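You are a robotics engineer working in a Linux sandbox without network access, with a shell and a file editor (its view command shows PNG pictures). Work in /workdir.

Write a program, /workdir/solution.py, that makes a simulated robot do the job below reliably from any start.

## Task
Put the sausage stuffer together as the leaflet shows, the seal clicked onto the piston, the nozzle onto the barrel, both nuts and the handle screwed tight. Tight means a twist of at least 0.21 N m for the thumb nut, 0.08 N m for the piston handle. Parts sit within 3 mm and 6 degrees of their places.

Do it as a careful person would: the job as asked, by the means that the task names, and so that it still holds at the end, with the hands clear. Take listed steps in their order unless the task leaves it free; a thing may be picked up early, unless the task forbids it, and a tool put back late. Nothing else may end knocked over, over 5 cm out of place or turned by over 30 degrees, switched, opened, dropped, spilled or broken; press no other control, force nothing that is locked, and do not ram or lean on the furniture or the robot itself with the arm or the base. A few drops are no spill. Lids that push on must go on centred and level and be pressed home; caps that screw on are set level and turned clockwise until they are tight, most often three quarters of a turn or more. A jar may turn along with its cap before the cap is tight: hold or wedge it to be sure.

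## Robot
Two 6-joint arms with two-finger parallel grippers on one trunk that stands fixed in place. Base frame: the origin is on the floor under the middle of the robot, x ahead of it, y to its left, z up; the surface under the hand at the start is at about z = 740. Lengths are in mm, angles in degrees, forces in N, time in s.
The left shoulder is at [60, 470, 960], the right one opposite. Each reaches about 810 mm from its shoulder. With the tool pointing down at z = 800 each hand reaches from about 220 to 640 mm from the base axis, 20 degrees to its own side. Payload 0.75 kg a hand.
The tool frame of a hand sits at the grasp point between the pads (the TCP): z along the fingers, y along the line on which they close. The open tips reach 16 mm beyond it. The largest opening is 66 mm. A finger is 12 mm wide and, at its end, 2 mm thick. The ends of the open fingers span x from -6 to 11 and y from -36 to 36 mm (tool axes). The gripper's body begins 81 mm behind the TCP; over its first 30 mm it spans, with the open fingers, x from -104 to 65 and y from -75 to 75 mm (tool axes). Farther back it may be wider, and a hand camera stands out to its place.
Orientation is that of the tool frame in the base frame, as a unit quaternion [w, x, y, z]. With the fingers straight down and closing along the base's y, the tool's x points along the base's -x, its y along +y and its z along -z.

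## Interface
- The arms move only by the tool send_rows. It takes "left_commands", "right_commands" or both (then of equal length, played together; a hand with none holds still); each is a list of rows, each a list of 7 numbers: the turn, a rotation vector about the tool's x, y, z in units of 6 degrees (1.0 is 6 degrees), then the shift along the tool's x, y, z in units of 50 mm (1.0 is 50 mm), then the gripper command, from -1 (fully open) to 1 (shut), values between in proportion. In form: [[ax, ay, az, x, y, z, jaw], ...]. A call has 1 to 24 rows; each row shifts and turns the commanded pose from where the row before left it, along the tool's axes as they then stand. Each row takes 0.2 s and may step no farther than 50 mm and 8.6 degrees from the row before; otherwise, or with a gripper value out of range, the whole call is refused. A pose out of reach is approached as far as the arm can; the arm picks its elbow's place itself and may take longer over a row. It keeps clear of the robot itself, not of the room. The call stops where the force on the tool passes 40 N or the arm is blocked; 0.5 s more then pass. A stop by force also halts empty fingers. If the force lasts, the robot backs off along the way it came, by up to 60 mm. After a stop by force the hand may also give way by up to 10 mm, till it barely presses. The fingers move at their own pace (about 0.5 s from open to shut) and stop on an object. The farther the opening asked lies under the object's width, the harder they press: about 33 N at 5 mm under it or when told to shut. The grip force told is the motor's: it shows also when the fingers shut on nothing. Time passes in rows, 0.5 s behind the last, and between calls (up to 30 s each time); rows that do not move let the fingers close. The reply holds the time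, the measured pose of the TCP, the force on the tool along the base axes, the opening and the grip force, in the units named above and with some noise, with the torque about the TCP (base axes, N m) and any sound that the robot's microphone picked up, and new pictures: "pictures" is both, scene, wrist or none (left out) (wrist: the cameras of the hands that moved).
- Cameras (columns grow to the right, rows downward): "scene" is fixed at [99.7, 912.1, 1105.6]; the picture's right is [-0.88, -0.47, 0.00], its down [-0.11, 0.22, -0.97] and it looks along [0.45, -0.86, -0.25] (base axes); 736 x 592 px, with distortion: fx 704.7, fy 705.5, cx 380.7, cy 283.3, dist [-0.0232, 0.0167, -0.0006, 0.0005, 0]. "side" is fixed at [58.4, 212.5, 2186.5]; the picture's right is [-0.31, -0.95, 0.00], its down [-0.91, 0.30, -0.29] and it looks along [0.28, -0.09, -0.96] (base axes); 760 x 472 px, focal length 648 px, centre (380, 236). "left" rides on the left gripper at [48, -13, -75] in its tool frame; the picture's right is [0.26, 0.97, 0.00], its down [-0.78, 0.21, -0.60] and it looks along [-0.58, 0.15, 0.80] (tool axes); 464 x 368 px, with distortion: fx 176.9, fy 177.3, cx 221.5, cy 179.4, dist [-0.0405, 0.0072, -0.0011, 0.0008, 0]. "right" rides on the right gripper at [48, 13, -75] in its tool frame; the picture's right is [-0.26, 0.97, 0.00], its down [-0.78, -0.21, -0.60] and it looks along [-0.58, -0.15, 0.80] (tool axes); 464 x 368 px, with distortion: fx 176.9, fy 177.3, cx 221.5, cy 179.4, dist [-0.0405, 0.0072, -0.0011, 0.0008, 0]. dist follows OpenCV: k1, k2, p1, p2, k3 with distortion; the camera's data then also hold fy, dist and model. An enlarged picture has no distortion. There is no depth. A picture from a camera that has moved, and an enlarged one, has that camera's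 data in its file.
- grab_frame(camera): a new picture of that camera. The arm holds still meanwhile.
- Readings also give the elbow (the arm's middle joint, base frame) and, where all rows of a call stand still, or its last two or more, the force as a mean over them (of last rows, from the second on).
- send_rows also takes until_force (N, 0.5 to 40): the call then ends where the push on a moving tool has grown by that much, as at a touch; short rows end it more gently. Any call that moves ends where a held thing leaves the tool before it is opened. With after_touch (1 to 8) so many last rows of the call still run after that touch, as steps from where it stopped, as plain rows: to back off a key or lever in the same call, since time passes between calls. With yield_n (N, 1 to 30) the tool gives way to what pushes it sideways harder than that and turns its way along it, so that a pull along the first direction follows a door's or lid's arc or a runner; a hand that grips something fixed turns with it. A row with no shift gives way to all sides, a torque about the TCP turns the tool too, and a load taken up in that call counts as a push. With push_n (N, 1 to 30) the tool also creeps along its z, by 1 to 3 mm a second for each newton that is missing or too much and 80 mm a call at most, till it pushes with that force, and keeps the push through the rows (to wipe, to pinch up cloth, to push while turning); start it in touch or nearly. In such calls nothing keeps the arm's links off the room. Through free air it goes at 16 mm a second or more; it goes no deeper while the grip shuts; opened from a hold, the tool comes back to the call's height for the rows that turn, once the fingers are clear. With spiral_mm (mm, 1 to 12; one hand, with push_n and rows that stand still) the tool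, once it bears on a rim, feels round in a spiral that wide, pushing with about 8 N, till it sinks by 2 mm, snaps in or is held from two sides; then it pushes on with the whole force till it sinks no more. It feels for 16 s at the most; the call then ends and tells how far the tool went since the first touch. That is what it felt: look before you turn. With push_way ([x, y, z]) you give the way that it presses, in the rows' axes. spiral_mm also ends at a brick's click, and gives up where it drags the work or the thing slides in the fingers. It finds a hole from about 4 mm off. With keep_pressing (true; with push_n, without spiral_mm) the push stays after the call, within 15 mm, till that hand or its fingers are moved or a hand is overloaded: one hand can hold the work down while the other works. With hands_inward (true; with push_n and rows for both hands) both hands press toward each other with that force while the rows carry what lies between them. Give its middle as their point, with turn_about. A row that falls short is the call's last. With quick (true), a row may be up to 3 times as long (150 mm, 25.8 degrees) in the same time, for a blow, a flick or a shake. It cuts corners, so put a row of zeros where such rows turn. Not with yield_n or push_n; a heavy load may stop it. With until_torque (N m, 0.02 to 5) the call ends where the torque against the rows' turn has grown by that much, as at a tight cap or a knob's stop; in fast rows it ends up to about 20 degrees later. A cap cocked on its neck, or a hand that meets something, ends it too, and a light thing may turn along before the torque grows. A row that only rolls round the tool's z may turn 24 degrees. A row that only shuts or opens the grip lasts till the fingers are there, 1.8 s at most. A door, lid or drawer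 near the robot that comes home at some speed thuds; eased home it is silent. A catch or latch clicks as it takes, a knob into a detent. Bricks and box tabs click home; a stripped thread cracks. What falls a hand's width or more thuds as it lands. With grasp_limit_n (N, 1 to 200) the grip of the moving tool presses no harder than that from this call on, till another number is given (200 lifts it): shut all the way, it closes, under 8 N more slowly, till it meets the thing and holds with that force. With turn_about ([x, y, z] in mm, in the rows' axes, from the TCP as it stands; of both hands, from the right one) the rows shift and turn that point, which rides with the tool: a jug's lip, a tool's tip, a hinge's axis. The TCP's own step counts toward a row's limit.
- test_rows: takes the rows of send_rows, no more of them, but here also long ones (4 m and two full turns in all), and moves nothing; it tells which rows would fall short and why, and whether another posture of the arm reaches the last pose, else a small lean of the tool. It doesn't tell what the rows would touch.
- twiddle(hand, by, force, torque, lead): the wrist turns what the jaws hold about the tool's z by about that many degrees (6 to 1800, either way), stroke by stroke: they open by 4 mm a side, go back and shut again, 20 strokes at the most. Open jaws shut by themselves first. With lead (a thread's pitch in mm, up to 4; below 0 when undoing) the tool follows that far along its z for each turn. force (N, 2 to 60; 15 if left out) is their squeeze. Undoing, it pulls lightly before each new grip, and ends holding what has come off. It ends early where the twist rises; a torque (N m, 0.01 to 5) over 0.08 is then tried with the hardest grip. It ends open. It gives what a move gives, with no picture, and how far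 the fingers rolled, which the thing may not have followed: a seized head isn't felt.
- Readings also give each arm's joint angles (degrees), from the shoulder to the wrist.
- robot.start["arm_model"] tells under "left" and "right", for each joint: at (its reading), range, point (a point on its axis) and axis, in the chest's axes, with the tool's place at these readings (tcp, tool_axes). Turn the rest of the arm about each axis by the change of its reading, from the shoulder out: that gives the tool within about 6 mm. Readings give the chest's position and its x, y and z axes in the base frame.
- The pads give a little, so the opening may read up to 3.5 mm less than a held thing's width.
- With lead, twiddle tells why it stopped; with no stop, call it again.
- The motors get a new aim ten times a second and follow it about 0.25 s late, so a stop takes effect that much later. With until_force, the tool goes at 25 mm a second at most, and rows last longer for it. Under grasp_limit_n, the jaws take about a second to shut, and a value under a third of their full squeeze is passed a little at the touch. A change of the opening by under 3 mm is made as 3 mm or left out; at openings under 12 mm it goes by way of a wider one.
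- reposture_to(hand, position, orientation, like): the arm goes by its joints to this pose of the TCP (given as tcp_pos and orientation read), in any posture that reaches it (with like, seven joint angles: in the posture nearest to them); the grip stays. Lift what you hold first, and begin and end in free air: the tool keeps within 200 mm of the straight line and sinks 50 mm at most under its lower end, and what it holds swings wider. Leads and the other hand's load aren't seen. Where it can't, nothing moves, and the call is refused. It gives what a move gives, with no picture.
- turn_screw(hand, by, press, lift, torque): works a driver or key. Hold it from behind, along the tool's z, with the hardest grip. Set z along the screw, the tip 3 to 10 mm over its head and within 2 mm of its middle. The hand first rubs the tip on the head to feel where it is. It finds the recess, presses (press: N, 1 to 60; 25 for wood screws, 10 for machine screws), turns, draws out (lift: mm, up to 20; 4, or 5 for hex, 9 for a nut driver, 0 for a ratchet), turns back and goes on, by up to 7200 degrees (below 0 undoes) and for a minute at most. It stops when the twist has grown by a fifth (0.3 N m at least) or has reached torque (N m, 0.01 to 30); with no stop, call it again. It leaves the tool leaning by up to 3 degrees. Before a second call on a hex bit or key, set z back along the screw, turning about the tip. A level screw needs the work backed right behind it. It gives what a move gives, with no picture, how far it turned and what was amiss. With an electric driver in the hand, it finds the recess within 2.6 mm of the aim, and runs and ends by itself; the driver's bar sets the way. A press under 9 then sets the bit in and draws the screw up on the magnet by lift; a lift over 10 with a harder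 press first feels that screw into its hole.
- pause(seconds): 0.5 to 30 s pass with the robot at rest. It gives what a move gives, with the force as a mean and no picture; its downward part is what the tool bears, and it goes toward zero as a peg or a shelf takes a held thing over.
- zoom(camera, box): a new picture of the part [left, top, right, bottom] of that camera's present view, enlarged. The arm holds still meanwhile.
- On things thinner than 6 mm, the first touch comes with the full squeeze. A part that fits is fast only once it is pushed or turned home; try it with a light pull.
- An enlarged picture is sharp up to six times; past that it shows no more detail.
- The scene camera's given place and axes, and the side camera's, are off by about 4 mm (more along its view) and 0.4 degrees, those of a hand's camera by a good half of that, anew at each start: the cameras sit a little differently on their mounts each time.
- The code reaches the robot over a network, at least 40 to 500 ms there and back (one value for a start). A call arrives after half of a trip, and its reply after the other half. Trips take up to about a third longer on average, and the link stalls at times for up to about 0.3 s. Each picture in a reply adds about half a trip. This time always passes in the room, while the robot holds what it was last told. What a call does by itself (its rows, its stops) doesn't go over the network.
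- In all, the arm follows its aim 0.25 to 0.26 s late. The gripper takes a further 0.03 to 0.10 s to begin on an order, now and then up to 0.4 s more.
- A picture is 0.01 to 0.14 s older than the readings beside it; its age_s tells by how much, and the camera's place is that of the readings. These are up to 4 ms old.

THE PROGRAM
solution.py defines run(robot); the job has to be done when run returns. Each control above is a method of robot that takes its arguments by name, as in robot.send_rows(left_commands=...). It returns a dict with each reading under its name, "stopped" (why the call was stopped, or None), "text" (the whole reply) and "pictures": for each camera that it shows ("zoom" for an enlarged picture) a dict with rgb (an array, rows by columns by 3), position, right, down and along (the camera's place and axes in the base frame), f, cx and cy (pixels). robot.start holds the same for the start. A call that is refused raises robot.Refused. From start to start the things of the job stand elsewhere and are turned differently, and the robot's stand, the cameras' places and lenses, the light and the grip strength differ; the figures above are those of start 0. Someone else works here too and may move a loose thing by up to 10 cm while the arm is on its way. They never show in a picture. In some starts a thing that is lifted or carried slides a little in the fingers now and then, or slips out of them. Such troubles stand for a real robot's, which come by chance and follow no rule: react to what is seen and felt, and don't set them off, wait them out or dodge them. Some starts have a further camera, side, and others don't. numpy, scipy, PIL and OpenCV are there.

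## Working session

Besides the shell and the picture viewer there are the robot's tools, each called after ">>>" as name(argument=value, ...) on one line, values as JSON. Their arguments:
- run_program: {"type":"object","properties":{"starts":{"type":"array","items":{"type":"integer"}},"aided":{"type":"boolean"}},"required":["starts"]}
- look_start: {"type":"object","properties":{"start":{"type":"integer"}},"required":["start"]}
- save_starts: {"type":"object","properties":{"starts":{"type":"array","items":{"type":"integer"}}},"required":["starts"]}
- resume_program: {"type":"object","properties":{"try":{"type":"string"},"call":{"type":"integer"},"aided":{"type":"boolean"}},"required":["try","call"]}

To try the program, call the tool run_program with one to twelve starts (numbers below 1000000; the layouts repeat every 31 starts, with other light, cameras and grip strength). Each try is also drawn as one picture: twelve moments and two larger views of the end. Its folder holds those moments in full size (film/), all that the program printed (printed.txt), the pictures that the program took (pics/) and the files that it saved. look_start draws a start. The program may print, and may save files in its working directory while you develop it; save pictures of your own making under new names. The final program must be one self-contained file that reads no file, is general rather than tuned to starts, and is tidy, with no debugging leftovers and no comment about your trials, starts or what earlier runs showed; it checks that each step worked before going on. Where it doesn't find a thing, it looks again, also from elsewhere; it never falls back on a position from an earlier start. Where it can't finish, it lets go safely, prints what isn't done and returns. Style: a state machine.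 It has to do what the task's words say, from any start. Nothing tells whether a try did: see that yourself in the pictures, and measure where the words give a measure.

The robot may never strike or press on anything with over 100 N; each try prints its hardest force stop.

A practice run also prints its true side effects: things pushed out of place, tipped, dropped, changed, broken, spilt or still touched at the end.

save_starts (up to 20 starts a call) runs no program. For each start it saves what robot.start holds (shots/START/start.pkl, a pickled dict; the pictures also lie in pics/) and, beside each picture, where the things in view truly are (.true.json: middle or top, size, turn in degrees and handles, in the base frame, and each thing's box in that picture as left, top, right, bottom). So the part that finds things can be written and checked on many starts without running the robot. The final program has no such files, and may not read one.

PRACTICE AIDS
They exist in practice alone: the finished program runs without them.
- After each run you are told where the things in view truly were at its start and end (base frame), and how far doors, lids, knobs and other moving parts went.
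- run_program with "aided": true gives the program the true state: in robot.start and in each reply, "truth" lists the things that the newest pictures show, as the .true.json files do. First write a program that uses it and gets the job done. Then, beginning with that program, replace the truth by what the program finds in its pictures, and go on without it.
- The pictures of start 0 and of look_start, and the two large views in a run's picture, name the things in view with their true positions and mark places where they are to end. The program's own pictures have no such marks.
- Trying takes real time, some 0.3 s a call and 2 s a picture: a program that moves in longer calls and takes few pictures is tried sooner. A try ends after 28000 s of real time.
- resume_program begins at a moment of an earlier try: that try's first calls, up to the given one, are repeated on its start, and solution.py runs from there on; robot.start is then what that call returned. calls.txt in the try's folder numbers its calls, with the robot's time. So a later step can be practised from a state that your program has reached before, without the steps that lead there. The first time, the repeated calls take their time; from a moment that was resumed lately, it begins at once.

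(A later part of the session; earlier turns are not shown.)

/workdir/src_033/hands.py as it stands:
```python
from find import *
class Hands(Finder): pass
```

```bash
cd /workdir && cat src/hands.py
```

```text
from find import *

# ---------------------------------------------------- taking and letting go

# How a part may have moved unseen: on the table, and between the pads (a little, and at the most).
SHOVED = (8, 8, 0.3, 0.3, 0.3, 8)
CREPT, SLID = (0.8, 0.2, 0.8, 0.7, 2, 0.7), (5, 0.5, 5, 3, 12, 3)
HARDEST, DRAG_FORCE = 200, 13.0


class Hands(Finder):
    """Taking, carrying and putting down."""

    def holder(self, name):
        return next((hand for hand, arm in self.arms.items() if arm.holding == name), None)

    def free_hands(self):
        return [hand for hand, arm in self.arms.items() if not arm.holding and not arm.busy]

    def go_near(self, hand, goals, opening=None):
        """Travel to the first of some poses that is in reach and clear, or else to the last."""
        arm, room = self.arms[hand], Room(self.world, hand, other_arm=False)
        for T in goals[:-1]:
            q = self.world.postures(hand, T)
            if strain(q) < 12 and room.clearance(q, opening or arm.opening, arm.load, T=T) > 6:
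                return self.go(hand, T, opening)
        return self.go(hand, goals[-1], opening)

    def withdraw(self, hand, distance=50.0, up=False):
        """Move straight out of a tight place by the clearest way: along the fingers if need be, or upwards."""
        arm, room, options = self.arms[hand], Room(self.world, hand), []
        back, inward = -arm.pose[:3, 2], heading(bearing(shoulder(hand) - arm.pose[:3, 3]))
        ways = [UP, UP + back, back] if up else [back, UP + back, UP]
        for k, way in enumerate([*ways, UP + 0.4 * inward, UP + inward]):
            try:
                path = arm.line(frame(distance * unit(way)) @ arm.pose, 10)
            except NoWay:
                continue
            options.append((k - sum(min(room.clearance(q, arm.opening, arm.load), 3) for q in path), k, path))
        if not options or not arm.follow(min(options)[2]):
            raise Trouble(f"the {hand} hand can't draw back")

    def reach_for(self, name, move):
        """Close the fingers on a part, with looks at it on the way."""
        world, hand, grasp, arm = self.world, move.hand, move.grasp, self.arms[move.hand]

        def tool(back):
            return world.pose(name) @ grasp.pose @ shift(z=-back)

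        def watch(slack):
            if not self.look(hand, [name], slack=slack):
                raise Trouble(f"the {name} is not where it was")

        if OTHER[hand] in self.free_hands():
            self.park(OTHER[hand])
        self.go_near(hand, [tool(110), tool(80), tool(BACK_OFF)], grasp.opening)
        watch(SHOVED)
        if not Planner(world).take(name, [grasp], [hand]):
            raise NoWay(f"the {name} can't be taken as planned")
        self.go(hand, tool(BACK_OFF))
        watch(SHOVED)
        arm.glide(tool(28))
        arm.settle(tool(28), 1.5)
        watch(None)
        arm.glide(tool(0), 7)
        arm.settle(tool(0), 0.8)
        arm.grip(HARDEST)
        if abs(arm.opening - grasp.width + 1) > 4 or arm.opening < grasp.width / 2:
            arm.jaws(grasp.opening)
            raise Trouble(f"the fingers did not close on the {name}")

    def take(self, name, move):
        """Pick a part up."""
        world, hand, arm = self.world, move.hand, self.arms[move.hand]
        self.reach_for(name, move)
        held = world.relative(name, hand)[0]
        world.put(name, shift(y=-(held @ move.grasp.pose)[1, 3]) @ held, EXACT, hand)
        world.loosen(name, (1.2, 0.8, 1.2, 3, 3, 3), world.pivot(name))
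        arm.holding, arm.held_width = name, arm.opening
        self.withdraw(hand, 40, up=True)
        self.check_load(hand)

    def check_load(self, hand):
        """See how the held part sits in the fingers now."""
        world, name = self.world, self.arms[hand].holding
        world.loosen(name, CREPT, world.pivot(name))
        if not self.look(hand, [name], slack=SLID):
            world.loosen(name, SLID, world.pivot(name))
            if not self.measure(name, hand, np.eye(4), (1.5, 1.5, 1.5, 9, 9, 9), free=self.free_hands(), slack=SLID):
                raise Trouble(f"the {name} can't be seen in the hand")

    def let_go(self, hand, parent, widest=22.0):
        """Open the fingers as far as there is room for; the part now rests on `parent`."""
        arm = self.arms[hand]
        name, arm.holding = arm.holding, None
        self.world.attach(name, parent)
        room = Room(self.world, hand, table_weight=0)
        widths = [min(arm.opening + more, WIDEST) for more in (8, 12, 17, 22) if more <= widest]
        arm.jaws(max(widths, key=lambda width: room.clearance(arm.q, width) + 0.05 * width))

    def put_down(self, hand, spot):
        """Set the held part down at a pose on the table or a tray."""
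        world, arm, name = self.world, self.arms[hand], self.arms[hand].holding

        def tool(rise):
            return shift(z=rise) @ spot @ inv(world.relative(name, hand)[0])

        self.go(hand, tool(30))
        self.check_load(hand)
        arm.glide(tool(6))
        arm.settle(tool(5), 1.5)
        arm.push(tool(-2), -2 * UP)
        arm.push(arm.pose)
        self.let_go(hand, None)
        self.withdraw(hand)
        world.put(name, spot, EXACT)
        world.loosen(name, (3, 3, 0.3, 0.5, 0.5, 5), world.pivot(name))
        if not self.look(hand, [name], slack=SHOVED):
            raise Trouble(f"the {name} did not stay where it was put")

    def put_away(self, hand):
        """Set the held part down at any free place, if it can be, at one that it can be fitted from."""
        name, planner = self.arms[hand].holding, Planner(self.world)
        spots = planner.spots(name, any_way_up=True)
        extra = np.minimum(planner.prospects(name, spots)[0], 10) + 5 * np.array([rank(T) for T in spots])
        extra += np.linalg.norm(spots[:, :3, 3] - self.arms[hand].pose[:3, 3], axis=1) / 200
        way = planner.onward(hand, np.stack([shift(z=30) @ spots, spots], 1), extra=extra)
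        if way is None:
            raise NoWay(f"there is no place to put the {name} down")
        self.put_down(hand, way[-1])

    def relay(self, name, move):
        self.take(name, move)
        self.put_down(move.hand, move.way[-1])

    def drag(self, drag):
        """Draw the base along by one of its posts."""
        world, hand, arm = self.world, drag.move.hand, self.arms[drag.move.hand]
        planned, post = world.pose("base"), shift(y=drag.post)
        self.reach_for("base", drag.move)
        start, held = world.pose("base"), inv(world.pose("base")) @ arm.pose
        way = start @ inv(planned) @ drag.move.way
        direction = unit((way[-1] @ post - start @ post)[:3, 3])
        path = []
        for a, b in zip([start, *way], way):
            path += [arm.solve(blend(a, b, s) @ held, path[-1] if path else None) for s in (0.5, 1)]
        arm.follow(path[:1] * 3 + path, [min(0.3 * k, 1) * DRAG_FORCE * direction for k in range(1, len(path) + 4)])
        arm.push(arm.pose)
        reached = arm.pose @ inv(held)
        middle = apply(reached, post[:3, 3])
        world.put("base", shift(middle[0], middle[1], TABLE) @ rz(yaw_of(reached)) @ inv(post), EXACT)
        world.loosen("base", (3, 3, 0.2, 0.2, 0.2, 3 + len(way)), post)
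        arm.jaws(drag.move.grasp.opening)
        self.look("scene", ["base"])
        self.withdraw(hand)
        if not self.measure("base", hand, np.eye(4), (1.5, 1.5, 1.5, 1, 1, 0.7), free=[hand]):
            raise Trouble("the base is not where it was drawn to")
```

```bash
cd /workdir && cat src/harness.py src/arm.py src/rig.py
```

```text
from dev import *
import rig as R, os, builtins
from job import *
import job as J, traceback
os.makedirs('ov',exist_ok=True)
LOG=open('log.txt','a')
def say(*a): print(*a,file=LOG,flush=True)
STATE={'n':0,'calls':0,'wrench':[]}
def fmt(T): return '(%.1f %.1f %.1f | yaw %.1f tilt %.1f)'%(*T[:3,3],yaw_of(T),tilt_of(T))
def _read(self,picture,camera,names,slack=None,_o=R.Rig.read):
    W=self.world; fits=[]; of=World.fit
    def fit(w,p,c,n):
        T0=w.relative(n,c)[0]; f=of(w,p,c,n); fits.append((n,f,untwist(inv(T0)@f.pose),w.screens(c,n))); return f
    World.fit=fit
    try: seen=_o(self,picture,camera,names,slack)
    finally: World.fit=of
    fits=[x for x in fits if x[0] not in seen or seen[x[0]] is x[1]]
    STATE['n']+=1
    say('  pic %d %s f=%.0f:'%(STATE['n'],camera,picture.f),'; '.join('%s%s %.2f n%d s%.1f w%.0f %s'%(n,'' if n in seen else ' REJECT',f.score,f.count,f.surprise,f.spread,' '.join('%.1f'%x for x in d)) for n,f,d,_ in fits))
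    from see import Outline
    im=(255*(picture.rgb[:,:,::-1]/255.)**.75).astype(np.uint8).copy()
    for n,f,_,scr in fits:
        o=Outline(picture,W.meshes(n),f.pose,scr,spacing=6)
        if len(o):
            for p in o.project(f.pose)[0]: cv2.circle(im,tuple(int(x) for x in p*16),12,(0,255,0) if n in seen else (255,0,255),-1,cv2.LINE_AA,4)
    cv2.imwrite('ov/%03d.jpg'%STATE['n'],im)
    return seen
R.Rig.read=_read
def _call(self,control,_o=R.Rig.call,**k):
    r=_o(self,control,**k); STATE['calls']+=1
    for t in r.get('truth',[]): STATE.setdefault('truth',{})[t['name']]=t
    extra=[l for l in r['text'].split('\n') if not l.startswith(('clock','left_','right_','left joints','right joints','chest','stops so far','picture','truth')) and l.strip()]
    if control!='zoom' and (r['stopped'] or extra): say('  call',STATE['calls'],control,r['stopped'],' / '.join(extra)[:400])
    return r
R.Rig.call=_call
def _zoom(self,camera,box=None,_o=R.Rig.zoom):
    STATE['calls']+=1; return _o(self,camera,box)
R.Rig.zoom=_zoom
def seed(job,start):
    W=job.world; tr=truth(start)
    for n,ts in tr.items():
        if n not in NAME: continue
        k=NAME[n]; ts=sorted([t for t in ts if t['centre'][0]<560 or k!='tray'],key=lambda t:-t['centre'][1])
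        for i,t in enumerate(ts):
            name=k if k not in('nut','tray') else (('left ','right ') if k=='tray' else ('first ','second '))[i if len(ts)>1 else int(t['centre'][1]<0)]+k
            T=true_pose(t)
            if k=='tray': T[2,3]=740
            W.put(name,T,(3,3,.3,.3,.3,3))
def save(job,tag):
    robot=job.robot; job.robot=None
    pickle.dump((job,STATE),open('state_%s.pkl'%tag,'wb')); job.robot=robot
    say('SAVED',tag,'at call',STATE['calls'])
def load(robot,path):
    job,st=pickle.load(open(path,'rb')); job.robot=robot; STATE.update(st); return job
def status(job,hand,tag=''):
    a=job.arms[hand]; say(tag,'tool',fmt(a.pose),'open %.1f'%a.opening,'F',np.round(a.force,1),'M',a.torque,'call',STATE['calls'])
def rel(job,name,other,tag=''):
    h=[h for h in SIDE if job.world.rides_on(name,h)]
    say(tag,name,'in',other,fmt(job.world.relative(name,other)[0]),'sd',np.round(job.world.doubt(name,other),1),'F',np.round(job.arms[h[0]].force,1) if h else '','call',STATE['calls'])
def inhand(job,hand,name,grasp): say('in hand',untwist(job.world.relative(name,hand)[0]@grasp.pose),job.world.doubt(name,hand),'open',job.arms[hand].opening)


import find as F
def draw_fit(picture,W,camera,name,f,ok):
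    STATE['n']+=1
    im=(255*(picture.rgb[:,:,::-1]/255.)**.75).astype(np.uint8).copy()
    o=Outline(picture,W.meshes(name),f.pose,W.screens(camera+' camera',name),spacing=6)
    if len(o):
        for p in o.project(f.pose)[0]: cv2.circle(im,tuple(int(x) for x in p*16),12,(0,255,0) if ok else (255,0,255),-1,cv2.LINE_AA,4)
    cv2.imwrite('ov/%03d.jpg'%STATE['n'],im)
def _try(self,picture,camera,name,rest,T,step,slack,_o=F.Finder.try_pose):
    f=_o(self,picture,camera,name,rest,T,step,slack)
    draw_fit(picture,self.world,camera,name,f,f.score>SURE)
    say('  pic %d try %s %s tilt%.0f %s f=%.0f score %.2f n%d s%.1f'%(STATE['n'],camera,name,tilt_of(rest.pose),'level' if slack[2]<1 else 'lean',picture.f,f.score,f.count,f.surprise),fmt(self.world.pose(camera+' camera')@f.pose))
    return f
F.Finder.try_pose=_try
def _sweep(world,picture,camera,name,area,rests,_o=F.sweep):
    t=time.time(); found,step=_o(world,picture,camera,name,area,rests)
    out=[]
    for s,r,T in found:
        if len(out)<3 and all(gap(T,U)[0]>40 for _,U in out): out.append((s,T))
    STATE['n']+=1; im=(255*(picture.rgb[:,:,::-1]/255.)**.75).astype(np.uint8).copy()
    im[abs(picture.field(0)[0])==0]//=2
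    for (s,T),c in zip(out,((0,255,0),(0,255,255),(0,0,255))):
        T=inv(world.pose(camera+' camera'))@T; o=Outline(picture,world.meshes(name),T,spacing=4)
        if len(o):
            for p in o.project(T)[0]: cv2.circle(im,tuple(int(x) for x in p*16),10,c,-1,cv2.LINE_AA,4)
    cv2.imwrite('ov/%03d.jpg'%STATE['n'],im)
    say('  pic %d sweep %s %s f=%.0f step %.1f %.1fs:'%(STATE['n'],camera,name,picture.f,step,time.time()-t),'; '.join('%.2f (%.0f %.0f)'%(s,*T[:2,3]) for s,T in out))
    return found,step
F.sweep=_sweep
def compare(job,s):
    L=pickle.load(open('/workdir/layouts.pkl','rb'))[s%31] if isinstance(s,int) else s
    W=job.world; out=[]
    for name in ['base',*TRAYS,*LOOSE_PARTS]:
        if name not in W.parts: out.append(name+' MISSING'); continue
        k=kind_of(name); T=W.pose(name); ts=[true_pose(t) for n,v in L.items() if NAME.get(n)==k for t in v]
        U=min(ts,key=lambda U:gap(U,T)[0]); per=RESTS[k][0].period; dy=(yaw_of(T)-yaw_of(U)+per/2)%per-per/2
        out.append('%s%s %s y%.0f t%.0f'%('BAD ' if np.linalg.norm(T[:2,3]-U[:2,3])>14 else '',name,np.round(T[:3,3]-U[:3,3]).astype(int),dy,tilt_of(T)))
    say('COMPARE',' | '.join(out))
def which_layout(job):
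    L=pickle.load(open('/workdir/layouts.pkl','rb')); p=job.robot.start['pictures']['scene']['position']
    return min(range(31),key=lambda k:gap(true_pose(L[k]['stuffer base'][0]),job.world.pose('base'))[0]+gap(true_pose(L[k]['stuffer base'][0]),job.world.pose('base'))[1])


def _facing(picture,group,T,screens,_o=F.facing):
    a=_o(picture,group,T,screens); say('  facing',a); return a
F.facing=_facing
def wrap_method(cls,name,before=None,after=None):
    o=getattr(cls,name)
    def w(self,*a,**k):
        if before: before(self,*a,**k)
        r=o(self,*a,**k)
        if after: after(self,r,*a,**k)
        return r
    w.__name__=name; setattr(cls,name,w)
def ins(s,tag): say(' ',tag,s.name,'h %.1f'%s.height,fmt(inv(s.seat)@s.world.relative(s.name,s.joint.target)[0]),'F',np.round(s.arm.force,1),'open %.1f'%s.arm.opening,'call',STATE['calls'])
wrap_method(Insertion,'push',after=lambda s,r,*a,**k: ins(s,'push%s'%(a,)))
wrap_method(Insertion,'line_up',after=lambda s,r,*a,**k: ins(s,'lined up sd%s'%np.round(s.world.doubt(s.name,s.joint.target),1)))
wrap_method(Insertion,'start_thread',after=lambda s,r,*a,**k: ins(s,'started'))
wrap_method(Hands,'reach_for',before=lambda s,n,m: say(' REACH',n,m.hand,'cost %.1f'%m.cost,'lean %.0f'%(180-tilt_of(s.world.pose(n)@m.grasp.pose)),fmt(s.world.pose(n)),'to',fmt(m.way[-1]) if len(m.way) else '','call',STATE['calls']),after=lambda s,r,n,m: status(s,m.hand,'  gripped'))
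wrap_method(Hands,'put_down',before=lambda s,h,T: say(' PUT',h,fmt(T)))
wrap_method(Hands,'drag',after=lambda s,r,d: say(' DRAGGED',fmt(s.world.pose('base')),'planned',fmt(d.move.way[-1])))
wrap_method(Job,'is_seated',after=lambda s,r,n: say(' SEATED',n,r,np.round(misfit(s.world,n),1),fmt(s.world.locals[n])))
wrap_method(Job,'see_seal',after=lambda s,r: say(' SEAL',fmt(s.world.locals['seal'])))
wrap_method(Screwing,'regrip',after=lambda s,r,*a: say('  regrip h %.1f wound %.0f open %.1f'%(s.height,s.wound,s.arm.opening),fmt(s.world.locals[s.name]),'off',np.round(s.arm.pose[:3,3]-s.world.pose(s.name)[:3,3],1),'call',STATE['calls']))
wrap_method(Arm,'roll',after=lambda s,r,a,*x,**k: a>0 and say('   roll %.0f'%a,r,'q5 %.0f'%s.q[5],'M %.2f'%s.torque[2],'F',np.round(s.force,1),'open %.1f'%s.opening))
def _trouble(s,state,t):
    say('TROUBLE',state,repr(t),'call',STATE['calls'])
    if not isinstance(t,Trouble): say(traceback.format_exc())
    else: say('   at',' > '.join(f.name for f in traceback.extract_tb(t.__traceback__) if f.name!='w'))
wrap_method(Job,'after_trouble',before=_trouble)
T0=time.time()
def drive(job,state='SURVEY',stop=(),most=99):
    """Run with a saved state before each step; stop before the given states."""
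    plain=job.states
    def hook(k):
        def go():
            job.states=plain; save(job,'%d'%STATE['calls']); job.states=hooked
            say('STATE',k,'clock %.0f real %.0f'%(job.reply['clock'],time.time()-T0))
            if k in stop or sum(job.troubles.values())>most: return 'END'
            return plain[k]()
        return go
    hooked={k:hook(k) for k in plain}; job.states=hooked
    job.run(state); say('END done',sorted(job.done),'clock %.0f real %.0f'%(job.reply['clock'],time.time()-T0))
from drag import *

# ------------------------------------------------------------- arm control

JOINT_GRAIN = np.array([0.03, 0.04, 0.05, 0.1, 0.08, 0.15])
STIFFNESS = np.array([88.0, 220.0, 120.0, 56.0, 60.0, 20.0])


class Trouble(Exception):
    """A step did not go as planned."""


class NoWay(Trouble):
    """A move is out of reach or not clear; nothing has moved."""


class Dropped(Trouble):
    """What a hand held has left it."""


def friction(q):
    """How far each aim has to lead its joint before it slides; the shoulder's grows with the reach."""
    reach = 306 * math.sin(math.radians(q[1] + 11)) + 300 * math.sin(math.radians(q[1] + q[2]))
    return np.array([0.3, 0.16 + 0.00105 * reach, 0.36, 0.1, 0.12, 0.22])


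def read_pose(reply, hand):
    w, x, y, z = reply[hand + "_orientation"]
    return frame(reply[hand + "_tcp_pos"], Rotation.from_quat([x, y, z, w]).as_matrix())


class Arm:
    """One arm. Each joint sticks until its aim leads it by `sag`, give or take its friction (degrees)."""

    def __init__(self, rig, hand):
        self.rig, self.world, self.hand = rig, rig.world, hand
        start = rig.robot.start
        self.aim = read_pose(start, hand)
        self.camera_offset = start["pictures"][hand]["position"] - (self.aim @ CAMERA_MOUNT[hand])[:3, 3]
        self.sag = np.zeros(6)
        self.note(start)
        self.width, self.holding, self.held_width, self.busy = WIDEST, None, 0.0, False

    def note(self, reply):
        hand = self.hand
        angles = np.delete(reply[hand + "_joint angles"], 2)
        exact = inverse(hand, read_pose(reply, hand), angles)
        self.q = angles if exact is None or abs(exact - angles).max() > 1 else exact
        self.force = np.array(reply.get(hand + "_mean force", reply[hand + "_contact_force"]))
        self.torque = np.array(reply[hand + "_ft_torque"])
        self.opening = self.world.openings[hand] = reply[hand + "_opening"]
        self.world.move_joints(hand, self.q)

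    def note_picture(self, picture):
        q = inverse(self.hand, frame(-self.camera_offset) @ picture.stated @ inv(CAMERA_MOUNT[self.hand]), self.q)
        if q is not None:
            self.world.move_joints(self.hand, q)

    @property
    def pose(self):
        return self.world.tool(self.hand, self.q)

    @property
    def load(self):
        return self.world.group(self.hand)

    @property
    def lag(self):
        aimed = inverse(self.hand, self.aim, self.q)
        return self.sag if aimed is None else wrap(aimed - self.q)

    def lead(self, q, force, torque=(0, 0, 0)):
        """How far the aims have to lead the joints for the tool to exert a force (N) and a torque (N m)."""
        J = jacobian(self.hand, q)
        return np.degrees(np.degrees(J[:3].T) @ force / 1000 + J[3:].T @ torque) / STIFFNESS

    def lose_aim(self):
        self.aim = forward(self.hand, self.q + self.sag - self.lead(self.q, self.force, self.torque))

    def rows(self, aims):
        """Rows that lead the aim through the given poses, none of them too long."""
        rows = []
        for goal in aims:
            start, (distance, angle) = self.aim, gap(self.aim, goal)
            rolling = distance < 0.01 and start[:3, 2] @ goal[:3, 2] > 1 - 1e-9
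            count = int(max(distance / 48, angle / (23.9 if rolling else 8.3))) + 1
            for k in range(count):
                aim = blend(start, goal, (k + 1) / count)
                step = np.round(untwist(inv(self.aim) @ aim), 5)
                step[:5] *= not rolling
                rows.append([*(step[3:] / 6), *(step[:3] / 50), 1 - 2 * self.width / WIDEST])
                self.aim = self.aim @ twist(step)
        return [[float(x) for x in row] for row in rows]

    def play(self, aims, **options):
        """Send the aim through poses (as the motors read them). Returns whether all were played."""
        rows = self.rows(aims)
        for k in range(0, len(rows), 24):
            reply = self.rig.call("send_rows", **{self.hand + "_commands": rows[k:k + 24]}, **options)
            halted = reply["stopped"] or "out of reach" in reply["text"]
            if "pose is now the measured one" in reply["text"]:
                self.aim = read_pose(reply, self.hand)
            elif halted or "push_n" in options:
                self.lose_aim()
            if self.holding and ("left the tool" in str(reply["stopped"]) or self.opening < self.held_width / 2 - 1):
                name, self.holding = self.holding, None
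                self.world.forget(name)
                raise Dropped(f"the {name} slipped out of the {self.hand} hand")
            if halted:
                return False
        return True

    def follow(self, path, forces=None, rest=1, **options):
        """Lead the joints along a path, each aimed beyond its friction in the way that it has to go.
        `forces` are what the tool is to exert at each of its points."""
        before, reached, pulled, aims = self.q, self.q, np.zeros(6), []
        travel = abs(np.array(path) - before).max(0)
        for k, q in enumerate(path):
            moving = abs(q - reached) > JOINT_GRAIN
            pulled = np.where(moving, np.sign(q - reached), pulled)
            reached = np.where(moving, q, reached)
            lead = self.sag + pulled * friction(q) + (0 if forces is None else self.lead(q, forces[k]))
            aims.append(forward(self.hand, reached + lead))
        done = self.play(aims + aims[-1:] * rest, **options)
        if done and forces is None:
            error = self.lag - self.sag
            sliding = (pulled != 0) & ((travel > 0.8) | ((self.q - before) * pulled > 0.05) | (error * pulled > friction(q)))
            error -= np.where(sliding, pulled * friction(q), np.clip(error, -friction(q), friction(q)))
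            self.sag += (0.9 if travel.max() > 4 else 0.5) * error
        return done

    def solve(self, T, near=None):
        q = self.world.solve(self.hand, T, self.q if near is None else near)
        if q is None or (q < JOINT_LOW).any() or (q > JOINT_HIGH).any():
            raise NoWay(f"the {self.hand} arm can't reach")
        return q

    def line(self, goal, step, start=None):
        """The joint path that takes the fingers straight to a pose."""
        start, path = self.pose if start is None else start, [self.q]
        distance, angle = gap(start, goal)
        count = int(max(distance / step, angle / min(7, step / 2.5))) + 1
        for k in range(count):
            path.append(self.solve(blend(start, goal, (k + 1) / count), path[-1]))
        return path[1:]

    def glide(self, goal, step=12, **options):
        path = self.line(goal, step)
        if len(path) > 1:
            path.insert(-1, 0.25 * path[-2] + 0.75 * path[-1])
        return self.follow(path, **options)

    def settle(self, goal, tolerance=0.6, point=(0, 0, 0), loose=(0, 0, 0), tries=7):
        """Bring a point of the hand to its place within the tolerance (mm); twice that along `loose`."""
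        for k in range(tries):
            error = apply(goal, point) - apply(self.pose, point)
            axes = rz(bearing(goal[:3, 3] - shoulder(self.hand)))[:3, :3]
            judged = (error - 0.6 * (error @ loose) * np.array(loose)) @ axes
            if gap(self.pose, goal)[1] > 0.5 + 0.4 * tolerance:
                self.glide(goal)
            elif np.linalg.norm(judged) > tolerance * (1 + 0.6 * k / tries):
                self.glide(frame(axes @ np.where(abs(judged) > tolerance / 2, error @ axes, 0)) @ self.pose)
            else:
                break

    def push(self, goal, force=(0, 0, 0), step=4, rest=2, **options):
        """Go straight towards a pose that lies in touch with something, and press on by a force there."""
        path = self.line(goal, step)
        ramp = np.linspace(0, 1, int(np.linalg.norm(force) / 2.5) + 2)[1:]
        forces = [np.zeros(3)] * (len(path) - 1) + [share * np.array(force) for share in ramp]
        return self.follow(path + path[-1:] * (len(ramp) - 1), forces, rest, **options)

    def travel(self, goal, opening=None):
        """Go to a pose of the fingers by a way that is clear."""
        room = Room(self.world, self.hand)
        self.width = self.width if opening is None else opening
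        q = self.solve(goal, inverse(self.hand, goal))
        path = route(room, self.q, q, max(self.width, self.opening), self.load)
        if path is None:
            raise NoWay(f"no clear way for the {self.hand} arm")
        path = [self.q] + path
        path = [0.6 * path[0] + 0.4 * path[1], *path[1:-1], 0.3 * path[-2] + 0.7 * path[-1], path[-1]]
        if not self.follow(path):
            raise Trouble(f"the {self.hand} arm was stopped on its way: {self.rig.reply['stopped']}")

    def jaws(self, width, **options):
        self.width = float(np.clip(width, 0, WIDEST))
        self.play([self.aim], **options)

    def grip(self, force):
        self.jaws(0, grasp_limit_n=force)
        self.jaws(0)

    def roll(self, angle, step=23.0, **options):
        """Turn the last joint alone: clockwise, seen from behind the fingers."""
        count = int(abs(angle) / step) + 1
        return self.play([self.aim @ rz(angle * (k + 1) / count) for k in range(count)], **options)
from arm import *

# ----------------------------------------------------------------- looking


CLOSE_SLANTS = ((12, 35), (30, 15), (55, 0), (75, -15))


def lens_pixels(lens, points):
    """Where points before a camera appear in its own picture; not a number outside its view."""
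    xy = points[:, :2] / np.maximum(points[:, 2:], 1e-3)
    square = (xy ** 2).sum(1, keepdims=True)
    k1, k2 = lens.get("dist", (0, 0))[:2]
    uv = [lens["cx"], lens["cy"]] + lens["f"] * xy * (1 + k1 * square + k2 * square ** 2)
    inside = (points[:, 2] > 10) & (square[:, 0] < 3.5) & (uv >= 0).all(1) & (uv <= lens["size"]).all(1)
    return np.where(inside[:, None], uv, np.nan)


def ball(middle, radius):
    return middle + radius * unit(np.indices((3, 3, 3)).reshape(3, -1).T - 0.999)


class Rig:
    """The robot with its two arms, its cameras and the world model."""

    def __init__(self, robot):
        self.robot, self.world, self.reply = robot, World(), robot.start
        self.arms = {hand: Arm(self, hand) for hand in SIDE}
        self.lenses, self.snaps = {}, 0
        for name, data in robot.start["pictures"].items():
            self.lenses[name] = {**data, "rgb": None, "size": np.array(data["rgb"].shape[1::-1])}
            if name not in SIDE:
                self.world.put(name + " camera", camera_frame(data), (4, 4, 8, 0.4, 0.4, 0.4))

    def call(self, control, **arguments):
        self.reply = getattr(self.robot, control)(**arguments)
        for arm in self.arms.values():
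            arm.note(self.reply)
        self.snaps += any("heard" in line and "snap" in line for line in self.reply["text"].splitlines())
        return self.reply

    def park(self, hand):
        home = tool_frame((310, 420 * SIDE[hand], 1070), 180 - 12 * SIDE[hand])
        if gap(self.arms[hand].pose, home)[0] > 60:
            self.arms[hand].travel(home)

    def go(self, hand, goal, opening=None):
        """Travel to a pose, with the other arm out of the way if need be."""
        try:
            self.arms[hand].travel(goal, opening)
        except NoWay:
            self.park(OTHER[hand])
            self.arms[hand].travel(goal, opening)

    def points(self, name):
        if name in SIDE:
            tips = FINGER_POINTS[FINGER_POINTS[:, 2] > -36] + [0, self.world.openings[name] / 2, 0]
            return apply(self.world.pose(name), np.r_[tips, tips * [1, -1, 1]])
        return apply(self.world.pose(name), PART_POINTS[kind_of(name)])

    def frame_box(self, camera, points, margin=8.0):
        """The part of a camera's view that shows the points, or None if it shows none."""
        lens = self.lenses[camera]
        uv = lens_pixels(lens, apply(inv(self.world.pose(camera + " camera")), points))
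        if np.isnan(uv).all():
            return None
        low, high, size = np.nanmin(uv, 0) - margin, np.nanmax(uv, 0) + margin, lens["size"]
        half = size / 2 * np.clip(((high - low) / size).max(), 1 / 6, 1)
        middle = np.clip((low + high) / 2, half, size - half)
        return [int(round(x)) for x in (*(middle - half), *(middle + half))]

    def zoom(self, camera, box=None):
        box = box or [0, 0, *map(int, self.lenses[camera]["size"])]
        picture = Picture(self.robot.zoom(camera=camera, box=box)["pictures"]["zoom"])
        if camera in SIDE:
            self.arms[camera].note_picture(picture)
        return picture

    def read(self, picture, camera, names, slack=None):
        """Fit things to a picture, and take in those that agree with it. The first may have moved by `slack`."""
        world, seen = self.world, {}
        for name in names:
            fit = world.fit(picture, camera + " camera", name)
            if slack and name == names[0]:
                loose = world.loosened(name, slack)
                moved = loose.fit(picture, camera + " camera", name)
                if moved.convincing and (not fit.convincing or moved.score > fit.score + 0.08):
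                    world.P, fit = loose.P, moved
            if fit.convincing:
                world.accept(camera + " camera", name, fit)
                seen[name] = fit
        return seen

    def look(self, camera, names, points=None, slack=None):
        """Take an enlarged picture of things (or of given points on them) and correct the model by it."""
        points = np.concatenate([self.points(name) for name in names]) if points is None else points
        world = self.world.loosened(names[0], slack) if slack else self.world
        T, covariance, _ = world.expect(names[0], camera + " camera")
        middle = apply(inv(world.pose(names[0])), points.mean(0))
        A = carry(frame(middle))[:3]
        blur = math.sqrt(np.trace(A @ covariance @ A.T)) / max(np.linalg.norm(apply(T, middle)), 50)
        box = self.frame_box(camera, points, 6 + (1.2 if slack else 2) * blur * self.lenses[camera]["f"])
        return {} if box is None else self.read(self.zoom(camera, box), camera, names, slack)

    def visible(self, camera, points):
        """Which of the points a camera has in view."""
        X = apply(inv(self.world.pose(camera + " camera")), points)
        shown = ~np.isnan(lens_pixels(self.lenses[camera], X)[:, 0])
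        for mesh, T in self.world.screens(camera + " camera", None):
            shown[shown] = ~mesh.hides(inv(T)[:3, 3], apply(inv(T), X[shown]))
        return shown

    def foresee(self, camera, names, points, watch, unseen):
        """The variance of `watch` (rows over the state) that a look would leave, and a cost for what stays unseen."""
        world, lens, P, cost = self.world, self.lenses[camera], self.world.P, 3.0 * len(unseen)
        box = self.frame_box(camera, points)
        if box is not None:
            scale = lens["size"][0] / (box[2] - box[0])
            view = Lens(lens["f"] * scale, (np.array([lens["cx"], lens["cy"]]) - box[:2]) * scale, lens["size"])
            for name in names:
                T, J = world.relative(name, camera + " camera")
                outline = Outline(view, world.meshes(name), T, world.screens(camera + " camera", name), spacing=12)
                if len(outline) >= 10:
                    G = outline.project(T)[2]
                    H, noise = G.T @ G, world.expect(name, camera + " camera")[2]
                    P = P - P @ J.T @ np.linalg.inv(np.eye(6) + H @ (J @ P @ J.T + noise)) @ H @ J @ P
                    cost -= 3.0 * (name in unseen) * min(len(outline) / 30, 1)
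        return cost + np.einsum("ij,jk,ik->", watch, P, watch)

    def rate_views(self, hand, poses, judge, most):
        """Some clear ones among poses of a hand, each with what `judge` says while the model has the hand there."""
        arm, room = self.arms[hand], Room(self.world, hand)
        kept, options = self.world.joints[hand], []
        for T in RANDOM.permutation(poses):
            q = self.world.postures(hand, T)
            if (len(options) < most and np.isfinite(strain(q))
                    and room.clearance(q, arm.opening, arm.load, T=T, enough=20) > 20):
                self.world.joints[hand] = q
                options.append((judge(), hand, T))
        self.world.joints[hand] = kept
        return options

    def measure(self, name, other, pivot, needed, points=None, free=(), looks=5, slack=None):
        """Look from the most telling sides until two things have been seen and one is known against the other
        within `needed` (at `pivot`). The hands `free` may move for it. Returns whether both were seen."""
        world, seen, tried = self.world, set(), []
        names = [n for n in (other, name) if n not in SIDE and n is not None]
        points = np.concatenate([self.points(n) for n in names]) if points is None else points
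        cameras = [camera for camera in self.lenses if camera != "side"]
        for _ in range(looks):
            if seen == set(names) and (world.doubt(name, other, pivot) < needed).all():
                break
            watch = carry(pivot) @ world.relative(name, other)[1] / np.array(needed)[:, None]
            unseen = set(names) - seen
            options = [(self.foresee(camera, names, points, watch, unseen), camera, None) for camera in cameras]
            if not options or min(options)[0] > 1.5:
                for hand in free:
                    poses = [T for T in viewpoints(hand, points.mean(0), (160, 230, 320), CLOSE_SLANTS)
                             if all(gap(T, old)[0] > 50 for old in tried)]
                    options += self.rate_views(
                        hand, poses, lambda: 1.3 * self.foresee(hand, names, points, watch, unseen), 15)
            if not options:
                break
            _, camera, T = min(options, key=lambda option: option[0])
            if T is not None:
                tried.append(T)
                try:
                    self.arms[camera].travel(T)
                except NoWay:
                    continue
            cameras = [c for c in cameras if c != camera]
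            seen |= set(self.look(camera, names, points, None if names[0] in seen else slack))
        return seen == set(names)
```

```bash
cd /workdir && cat src/world.py src/parts.py
```

```text
from see import *

# ------------------------------------------------------------- world model

CAMERA_MOUNT = {"left": frame((47.7, -12.6, -75), turn((-31.16, -24.0, 72.47))),
                "right": frame((47.7, 12.6, -75), turn((-25.66, -33.4, 100.8)))}
MID_POSTURE = np.array([40.0, 20.0, 85.0, 0.0, 70.0, 0.0])
DRIFT = np.array([0.04, 0.04, 0.06, 0.1, 0.1, 0.1])
# An arm's errors: joint offsets, their slopes, their local drift, the shoulder's pose, two link lengths.
OFFSET, SLOPE, LOCAL, ROOT, LINKS = slice(0, 6), slice(6, 12), slice(12, 18), slice(18, 24), slice(24, 26)
ARM_SIGMA = np.r_[1.2, 1, 1, 3.5, 2.5, 2.5, 0.3, 0.4, 0.4, 0.3, 0.3, 0.1, DRIFT, 4, 4, 3, 0.6, 0.6, 0.01, 1.5, 1.5]
EXACT = (0.01,) * 6


class World:
    """A Kalman filter over a tree of frames: the arms' errors, the cameras and the parts."""

    def __init__(self):
        self.P = np.diag(np.tile(ARM_SIGMA, 2) ** 2)
        self.errors = {hand: np.zeros(len(ARM_SIGMA)) for hand in SIDE}
        self.slots = {hand + " wrist": slice(k * len(ARM_SIGMA), (k + 1) * len(ARM_SIGMA))
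                      for k, hand in enumerate(SIDE)}
        self.joints, self.openings = {}, {}
        self.parents, self.locals, self.parts = {}, {}, []
        for hand in SIDE:
            self.put(hand, np.eye(4), (0.4, 0.4, 0.7, 0.1, 0.1, 0.1), hand + " wrist")
            self.put(hand + " camera", CAMERA_MOUNT[hand], (2, 2, 4, 0.25, 0.25, 0.25), hand + " wrist")

    def put(self, name, local, sigmas, parent=None):
        """Set a frame anew, with the uncertainty `sigmas` in its own axes."""
        if name not in self.slots:
            self.slots[name] = slice(len(self.P), len(self.P) + 6)
            self.P = np.pad(self.P, (0, 6))
        self.parents[name], self.locals[name] = parent, local
        self.parts = self.parts + [part for part in self.parents if kind_of(part) in MESH
                                   and part not in self.parts and self.rides_on(part, name)]
        self.P[self.slots[name]] = self.P[:, self.slots[name]] = 0
        self.loosen(name, sigmas)

    def forget(self, name):
        """A part, and all that is on it, is no longer known to be anywhere."""
        self.attach(name, None)
        self.parts = [part for part in self.parts if not self.rides_on(part, name)]

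    def imagine(self, name, local, parent=None):
        """A copy for planning, with one part elsewhere."""
        other = copy.copy(self)
        other.locals, other.parents = {**self.locals, name: local}, {**self.parents, name: parent}
        other.parts = [*self.parts, *([] if name in self.parts else [name])]
        return other

    def loosen(self, name, sigmas, pivot=np.eye(4)):
        """A frame may have moved by `sigmas`, about the frame `pivot` fixed in it."""
        A = carry(inv(pivot))
        self.P[self.slots[name], self.slots[name]] += A @ np.diag(np.square(sigmas)) @ A.T

    def pivot(self, name):
        """The frame in a part about which it is apt to move: the hand that holds it, or its middle, set level."""
        if self.parents[name] in SIDE:
            return inv(self.locals[name])
        return frame(MESH[kind_of(name)].middle * [1, 1, tilt_of(self.pose(name)) > 30], self.pose(name)[:3, :3].T)

    def loosened(self, name, sigmas):
        """A copy in which a part may have moved by `sigmas` about its pivot."""
        other = copy.copy(self)
        other.P = self.P.copy()
        other.loosen(name, sigmas, self.pivot(name))
        return other

    def attach(self, name, parent):
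        """From now on the frame moves with another one (None: with the table)."""
        self.locals[name], J = self.relative(name, parent)
        self.parents[name] = parent
        F = np.eye(len(self.P))
        F[self.slots[name]] = J
        self.P = F @ self.P @ F.T

    def move_joints(self, hand, q):
        if hand in self.joints:
            keep = math.exp(-0.5 * np.linalg.norm((q - self.joints[hand]) * [1, 1, 1, 0.5, 0.5, 0.3]) / 20)
            k = self.slots[hand + " wrist"].start + np.arange(LOCAL.start, LOCAL.stop)
            self.errors[hand][LOCAL] *= keep
            self.P[k] *= keep
            self.P[:, k] *= keep
            self.P[k, k] += (1 - keep ** 2) * DRIFT ** 2
        self.joints[hand] = q

    def wrist(self, hand, q, with_jacobian=False):
        """Where the tool frame truly is when the joints read q."""
        e, spread = self.errors[hand], (q - MID_POSTURE) / 60
        tool, points, axes = chain(hand, q + e[OFFSET] + e[SLOPE] * spread + e[LOCAL])
        links, root = unit(np.diff(points[1:4], axis=0)), frame(shoulder(hand))
        T = root @ twist(e[ROOT]) @ inv(root) @ frame(e[LINKS] @ links) @ tool
        if not with_jacobian:
            return T
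        Rt = tool[:3, :3].T
        joints = np.vstack([Rt @ np.radians(cross(axes, tool[:3, 3] - points)).T, Rt @ axes.T])
        return T, np.c_[joints, joints * spread, joints, carry(inv(root) @ tool), np.r_[Rt @ links.T, np.zeros((3, 2))]]

    def tool(self, hand, q):
        return self.wrist(hand, q) @ self.locals[hand]

    def solve(self, hand, T, near):
        """The joint readings near `near` at which the fingers truly have the pose T, or None."""
        q = near
        for _ in range(3):
            q = inverse(hand, T @ inv(self.tool(hand, q)) @ forward(hand, q), q)
            if q is None:
                break
        return q

    def postures(self, hand, T):
        """About the joint readings for each of many poses of the fingers."""
        e, root = self.errors[hand], frame(shoulder(hand))
        return inverses(hand, root @ inv(twist(e[ROOT])) @ inv(root) @ T) - e[OFFSET]

    def pose(self, name):
        if name is None:
            return np.eye(4)
        if name.endswith("wrist"):
            return self.wrist(name.split()[0], self.joints[name.split()[0]])
        return self.pose(self.parents[name]) @ self.locals[name]

    def locate(self, name):
        """A frame's pose, and its twist for a change of the state."""
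        J = np.zeros((6, len(self.P)))
        if name is None:
            return np.eye(4), J
        if name.endswith("wrist"):
            T, J[:, self.slots[name]] = self.wrist(name.split()[0], self.joints[name.split()[0]], True)
            return T, J
        T, J = self.locate(self.parents[name])
        J = carry(self.locals[name]) @ J
        J[:, self.slots[name]] += np.eye(6)
        return T @ self.locals[name], J

    def relative(self, name, other):
        (T, J), (S, K) = self.locate(name), self.locate(other)
        L = inv(S) @ T
        return L, J - carry(L) @ K

    def doubt(self, name, other=None, pivot=np.eye(4)):
        """The uncertainty of one frame (at `pivot`) against another."""
        J = carry(pivot) @ self.relative(name, other)[1]
        return np.sqrt(np.diag(J @ self.P @ J.T))

    def nudge(self, dx):
        for name, slot in self.slots.items():
            if name.endswith("wrist"):
                self.errors[name.split()[0]] += dx[slot]
            else:
                self.locals[name] = self.locals[name] @ twist(dx[slot])

    def update(self, name, other, measured, information, gradient=np.zeros(6), noise=np.zeros((6, 6))):
        """Take in a measured pose of one frame in another."""
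        applied = np.zeros(len(self.P))
        for _ in range(3):
            T, J = self.relative(name, other)
            gain = self.P @ J.T @ np.linalg.inv(np.eye(6) + information @ (J @ self.P @ J.T + noise))
            dx = gain @ (information @ (untwist(inv(T) @ measured) + J @ applied) + gradient)
            self.nudge(dx - applied)
            applied = dx
        self.P = self.P - gain @ information @ J @ self.P
        self.P = (self.P + self.P.T) / 2

    def rests(self, name, height, other=None, sigmas=(0.2, 0.15)):
        """Take in that a part stands level, with its origin at that height in another frame."""
        T = self.relative(name, other)[0]
        level = frame((T[0, 3], T[1, 3], height)) @ rz(yaw_of(T))
        self.update(name, other, level, np.diag([0, 0, sigmas[0] ** -2, sigmas[1] ** -2, sigmas[1] ** -2, 0]))

    def rides_on(self, name, carrier):
        return name is not None and (name == carrier or self.rides_on(self.parents.get(name), carrier))

    def group(self, name, carrier=None):
        """The parts that move with a frame, with their poses in it (or in `carrier`)."""
        back = inv(self.pose(carrier or name))
        return [(part, back @ self.pose(part)) for part in self.parts if self.rides_on(part, name)]

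    def meshes(self, name):
        return fingers(self.openings[name]) if name in SIDE else [(MESH[kind_of(name)], np.eye(4))]

    def screens(self, camera, without):
        """Everything that may hide something, in the camera's frame."""
        back = inv(self.pose(camera))
        found = [(mesh, back @ self.pose(name) @ local) for name in self.parts + list(SIDE)
                 if name != without and kind_of(name) != "tray" for mesh, local in self.meshes(name)]
        for hand in SIDE:
            if not camera.startswith(hand):
                points = chain(hand, self.joints[hand])[1]
                found.append((GRIPPER_MESH[hand], back @ self.pose(hand)))
                found += [(LINK_MESH, back @ frame(a, swing(UP, b - a))) for a, b in zip(points[1:3], points[2:4])]
        return found

    def expect(self, name, camera):
        """A thing's expected pose before a camera, its uncertainty, and the part of that due to the picture."""
        T, J = self.relative(name, camera)
        ray = T[:3, :3].T @ T[:3, 3]
        noise = np.diag(np.square([0.12, 0.12, 0.12, 0.1, 0.1, 0.1]))
        noise[:3, :3] += np.outer(ray, ray) * 0.006 ** 2
        return T, J @ self.P @ J.T + noise, noise

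    def fit(self, picture, camera, name):
        T, covariance, _ = self.expect(name, camera)
        return Fit(picture, self.meshes(name), T, covariance, self.screens(camera, name))

    def accept(self, camera, name, fit):
        self.update(name, camera, fit.pose, fit.information, fit.gradient, self.expect(name, camera)[2])
from shapes import *

# ------------------------------------------------------------------- parts

TABLE, TRAY_FLOOR = 740.0, 744.0
FEET, PLATE, CUP_FLOOR, CUP_TOP = 4.0, 18.0, 19.0, 52.0
POST_Y, POST_SHOULDER, STUD_TOP = 75.0, 150.0, 172.0
OUTLET_Z, COLLAR_X, SPIGOT_X, BARREL_TOP = 22.0, 55.0, 74.0, 110.0
FLANGE, HUB_TOP, ROD_TOP, PISTON_TOP = 8.0, 20.0, 175.0, 184.0
BRIDGE_THICKNESS, NUT_SEAT = 14.0, 164.0


def base_mesh():
    """Origin on the table under the cup; x out of the slot, y along the posts."""
    section = ((40.8, PLATE), (40.8, CUP_TOP), (47.2, CUP_TOP), (47.2, PLATE))
    cup = np.array([[r * heading(a + s * (360 - 2 * a)) + z * UP
                     for r, z in section for a in [np.degrees(np.arcsin(11.9 / r))]]
                    for s in np.linspace(0, 1, 45)])
    cup = np.array([np.tile(cup[0].mean(0), (4, 1)), *cup, np.tile(cup[-1].mean(0), (4, 1))])
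    edge = oblong(62.5, 100, 19.5)
    post = [(0, PLATE), (8, PLATE), (8, POST_SHOULDER), (3.9, POST_SHOULDER),
            (3.9, STUD_TOP - 1), (2.9, STUD_TOP), (0, STUD_TOP)]
    return Mesh((extrude([(edge, FEET), (edge, PLATE - 1), (oblong(61.5, 99, 18.5), PLATE)]), RED), (cup, RED),
                *[(revolve(post, 24, shift(y=y)), STEEL) for y in (POST_Y, -POST_Y)])


def barrel_mesh():
    """Origin in the middle of its bottom; x along the outlet."""
    body = [(0, 0), (40, 0), (40, 108), (42.5, 108), (42.5, BARREL_TOP), (37.9, BARREL_TOP), (37.9, 4), (0, 4)]
    outlet = [(11, 39), (11, 50), (14.5, 50), (14.5, COLLAR_X), (11, COLLAR_X), (11, SPIGOT_X - 1.2),
              (9.8, SPIGOT_X), (7.9, SPIGOT_X), (7.9, 40), (0, 40)]
    return Mesh((revolve(body), STEEL), (revolve(outlet, 24, shift(z=OUTLET_Z) @ ry(90)), STEEL))


def nozzle_mesh():
    """Origin in the wide mouth; x towards the thin end."""
    wall = [(11.3, 0), (15, 0), (15, 26), (9.5, 40), (7.5, 100), (6.1, 100), (6.1, 40), (11.3, 26), (11.3, 0)]
    return Mesh((revolve(wall, 32, ry(90)), WHITE))


def piston_mesh():
    """Origin in the middle of its face; x towards a corner of the six-sided rod."""
    head = [(0, 0), (34, 0), (36, 2), (36, FLANGE), (29, FLANGE), (29, HUB_TOP - 1.5), (27.5, HUB_TOP), (0, HUB_TOP)]
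    rod = [(0, HUB_TOP), (8, HUB_TOP), (8, ROD_TOP), (0, ROD_TOP)]
    stud = [(3.9, ROD_TOP), (3.9, PISTON_TOP - 1), (2.9, PISTON_TOP), (0, PISTON_TOP)]
    return Mesh((revolve(head), WHITE), (revolve(rod, 6), STEEL), (revolve(stud, 16), STEEL))


def seal_mesh():
    return Mesh((revolve([(29.3, 0), (35.5, 0), (36.5, 1), (36.5, 11), (35.5, 12), (29.3, 12), (29.3, 0)]), RED))


def bridge_mesh():
    """Origin under the middle hole; y along its length."""
    edge, top = oblong(17, 93, 16.5), BRIDGE_THICKNESS
    holes = [(revolve([(r + 0.01, top), (r, top), (r, top - 1)], 24, shift(y=y)), STEEL)
             for r, y in ((8.9, 0), (4.9, POST_Y), (4.9, -POST_Y))]
    return Mesh((extrude([(edge, 0), (edge, top)]), RED), *holes)


def nut_mesh():
    """Origin under the thread; x towards one of the six lobes."""
    lobes = np.array([(15 + np.cos(np.radians(6 * a))) * heading(a)[:2] for a in np.arange(0, 360, 7.5)])
    return Mesh((revolve([(0, 0), (10, 0), (10, 7)], 24), STEEL),
                (extrude([(lobes, 7), (lobes, 18), (lobes / 2, 19.7)]), BLACK))


def handle_mesh():
    """Origin under the thread; x along the bar."""
    bar = [(0, -50), (6, -50), (8.5, -47.5), (8.5, 47.5), (6, 50), (0, 50)]
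    return Mesh((revolve([(0, 0), (13, 0), (13, 28), (11, 30), (0, 30)], 32), BLACK),
                (revolve(bar, 24, shift(z=20) @ ry(90)), BLACK))


def tray_mesh():
    levels = [(0.5, 0), (0, 8), (1.5, 10), (3.5, 10), (5, 4)]
    return Mesh((extrude([(oblong(160 - d, 140 - d, 20 - d), z) for d, z in levels]), STEEL))


# Sections of a finger: z, least and greatest x, inner and outer y.
FINGER = np.array([(-76, -20.5, 20.5, 8.5, 27.5), (-57, -20.5, 20.5, 7.5, 27.5), (-55, -24.8, 24.9, 7.3, 27.5),
                   (-50, -28, 28.2, 7.2, 27.3), (-46.8, -27.3, 26.4, 6.65, 26.5), (-36.2, -23.1, 17.6, 5.5, 24.9),
                   (-28, -19.7, 16.2, 4.6, 21.8), (16, -1.7, 8.4, -0.3, 1.36)])
TIP_X, TIP_Z, WIDEST = 2.5, 16.0, 66.0


def finger_mesh(side):
    def loft(sections):
        return extrude([(rectangle(x0, x1, *sorted((side * y0, side * y1))), z) for z, x0, x1, y0, y1 in sections])
    return Mesh((loft(FINGER[:-2]), HIDDEN), (loft(FINGER[-3:]), STEEL))


MESH = {"base": base_mesh(), "barrel": barrel_mesh(), "nozzle": nozzle_mesh(), "piston": piston_mesh(),
        "seal": seal_mesh(), "bridge": bridge_mesh(), "nut": nut_mesh(), "handle": handle_mesh(),
        "tray": tray_mesh()}
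FINGER_MESH = {side: finger_mesh(side) for side in (1, -1)}


def gripper_mesh(hand):
    y = -12.6 * (1 if hand == "left" else -1)
    blocks = [block(-23, 23, -76, 76, -101, -76), block(-38, 25, -22, 22, -200, -101), block(25, 65, y - 12, y + 12, -100, -80),
              block(-23.5, 23.5, -24, 24, -14, 14, shift(-88, 0, -121) @ ry(27)), block(-72, -38, -22, 22, -140, -112)]
    return Mesh(*[(rings, HIDDEN) for rings in blocks])


GRIPPER_MESH = {hand: gripper_mesh(hand) for hand in SIDE}
LINK_MESH = Mesh((block(-28, 28, -28, 28, -30, 330), HIDDEN))


def kind_of(name):
    return name.split()[-1]


def fingers(opening):
    return [(FINGER_MESH[side], shift(y=side * opening / 2)) for side in (1, -1)]
```

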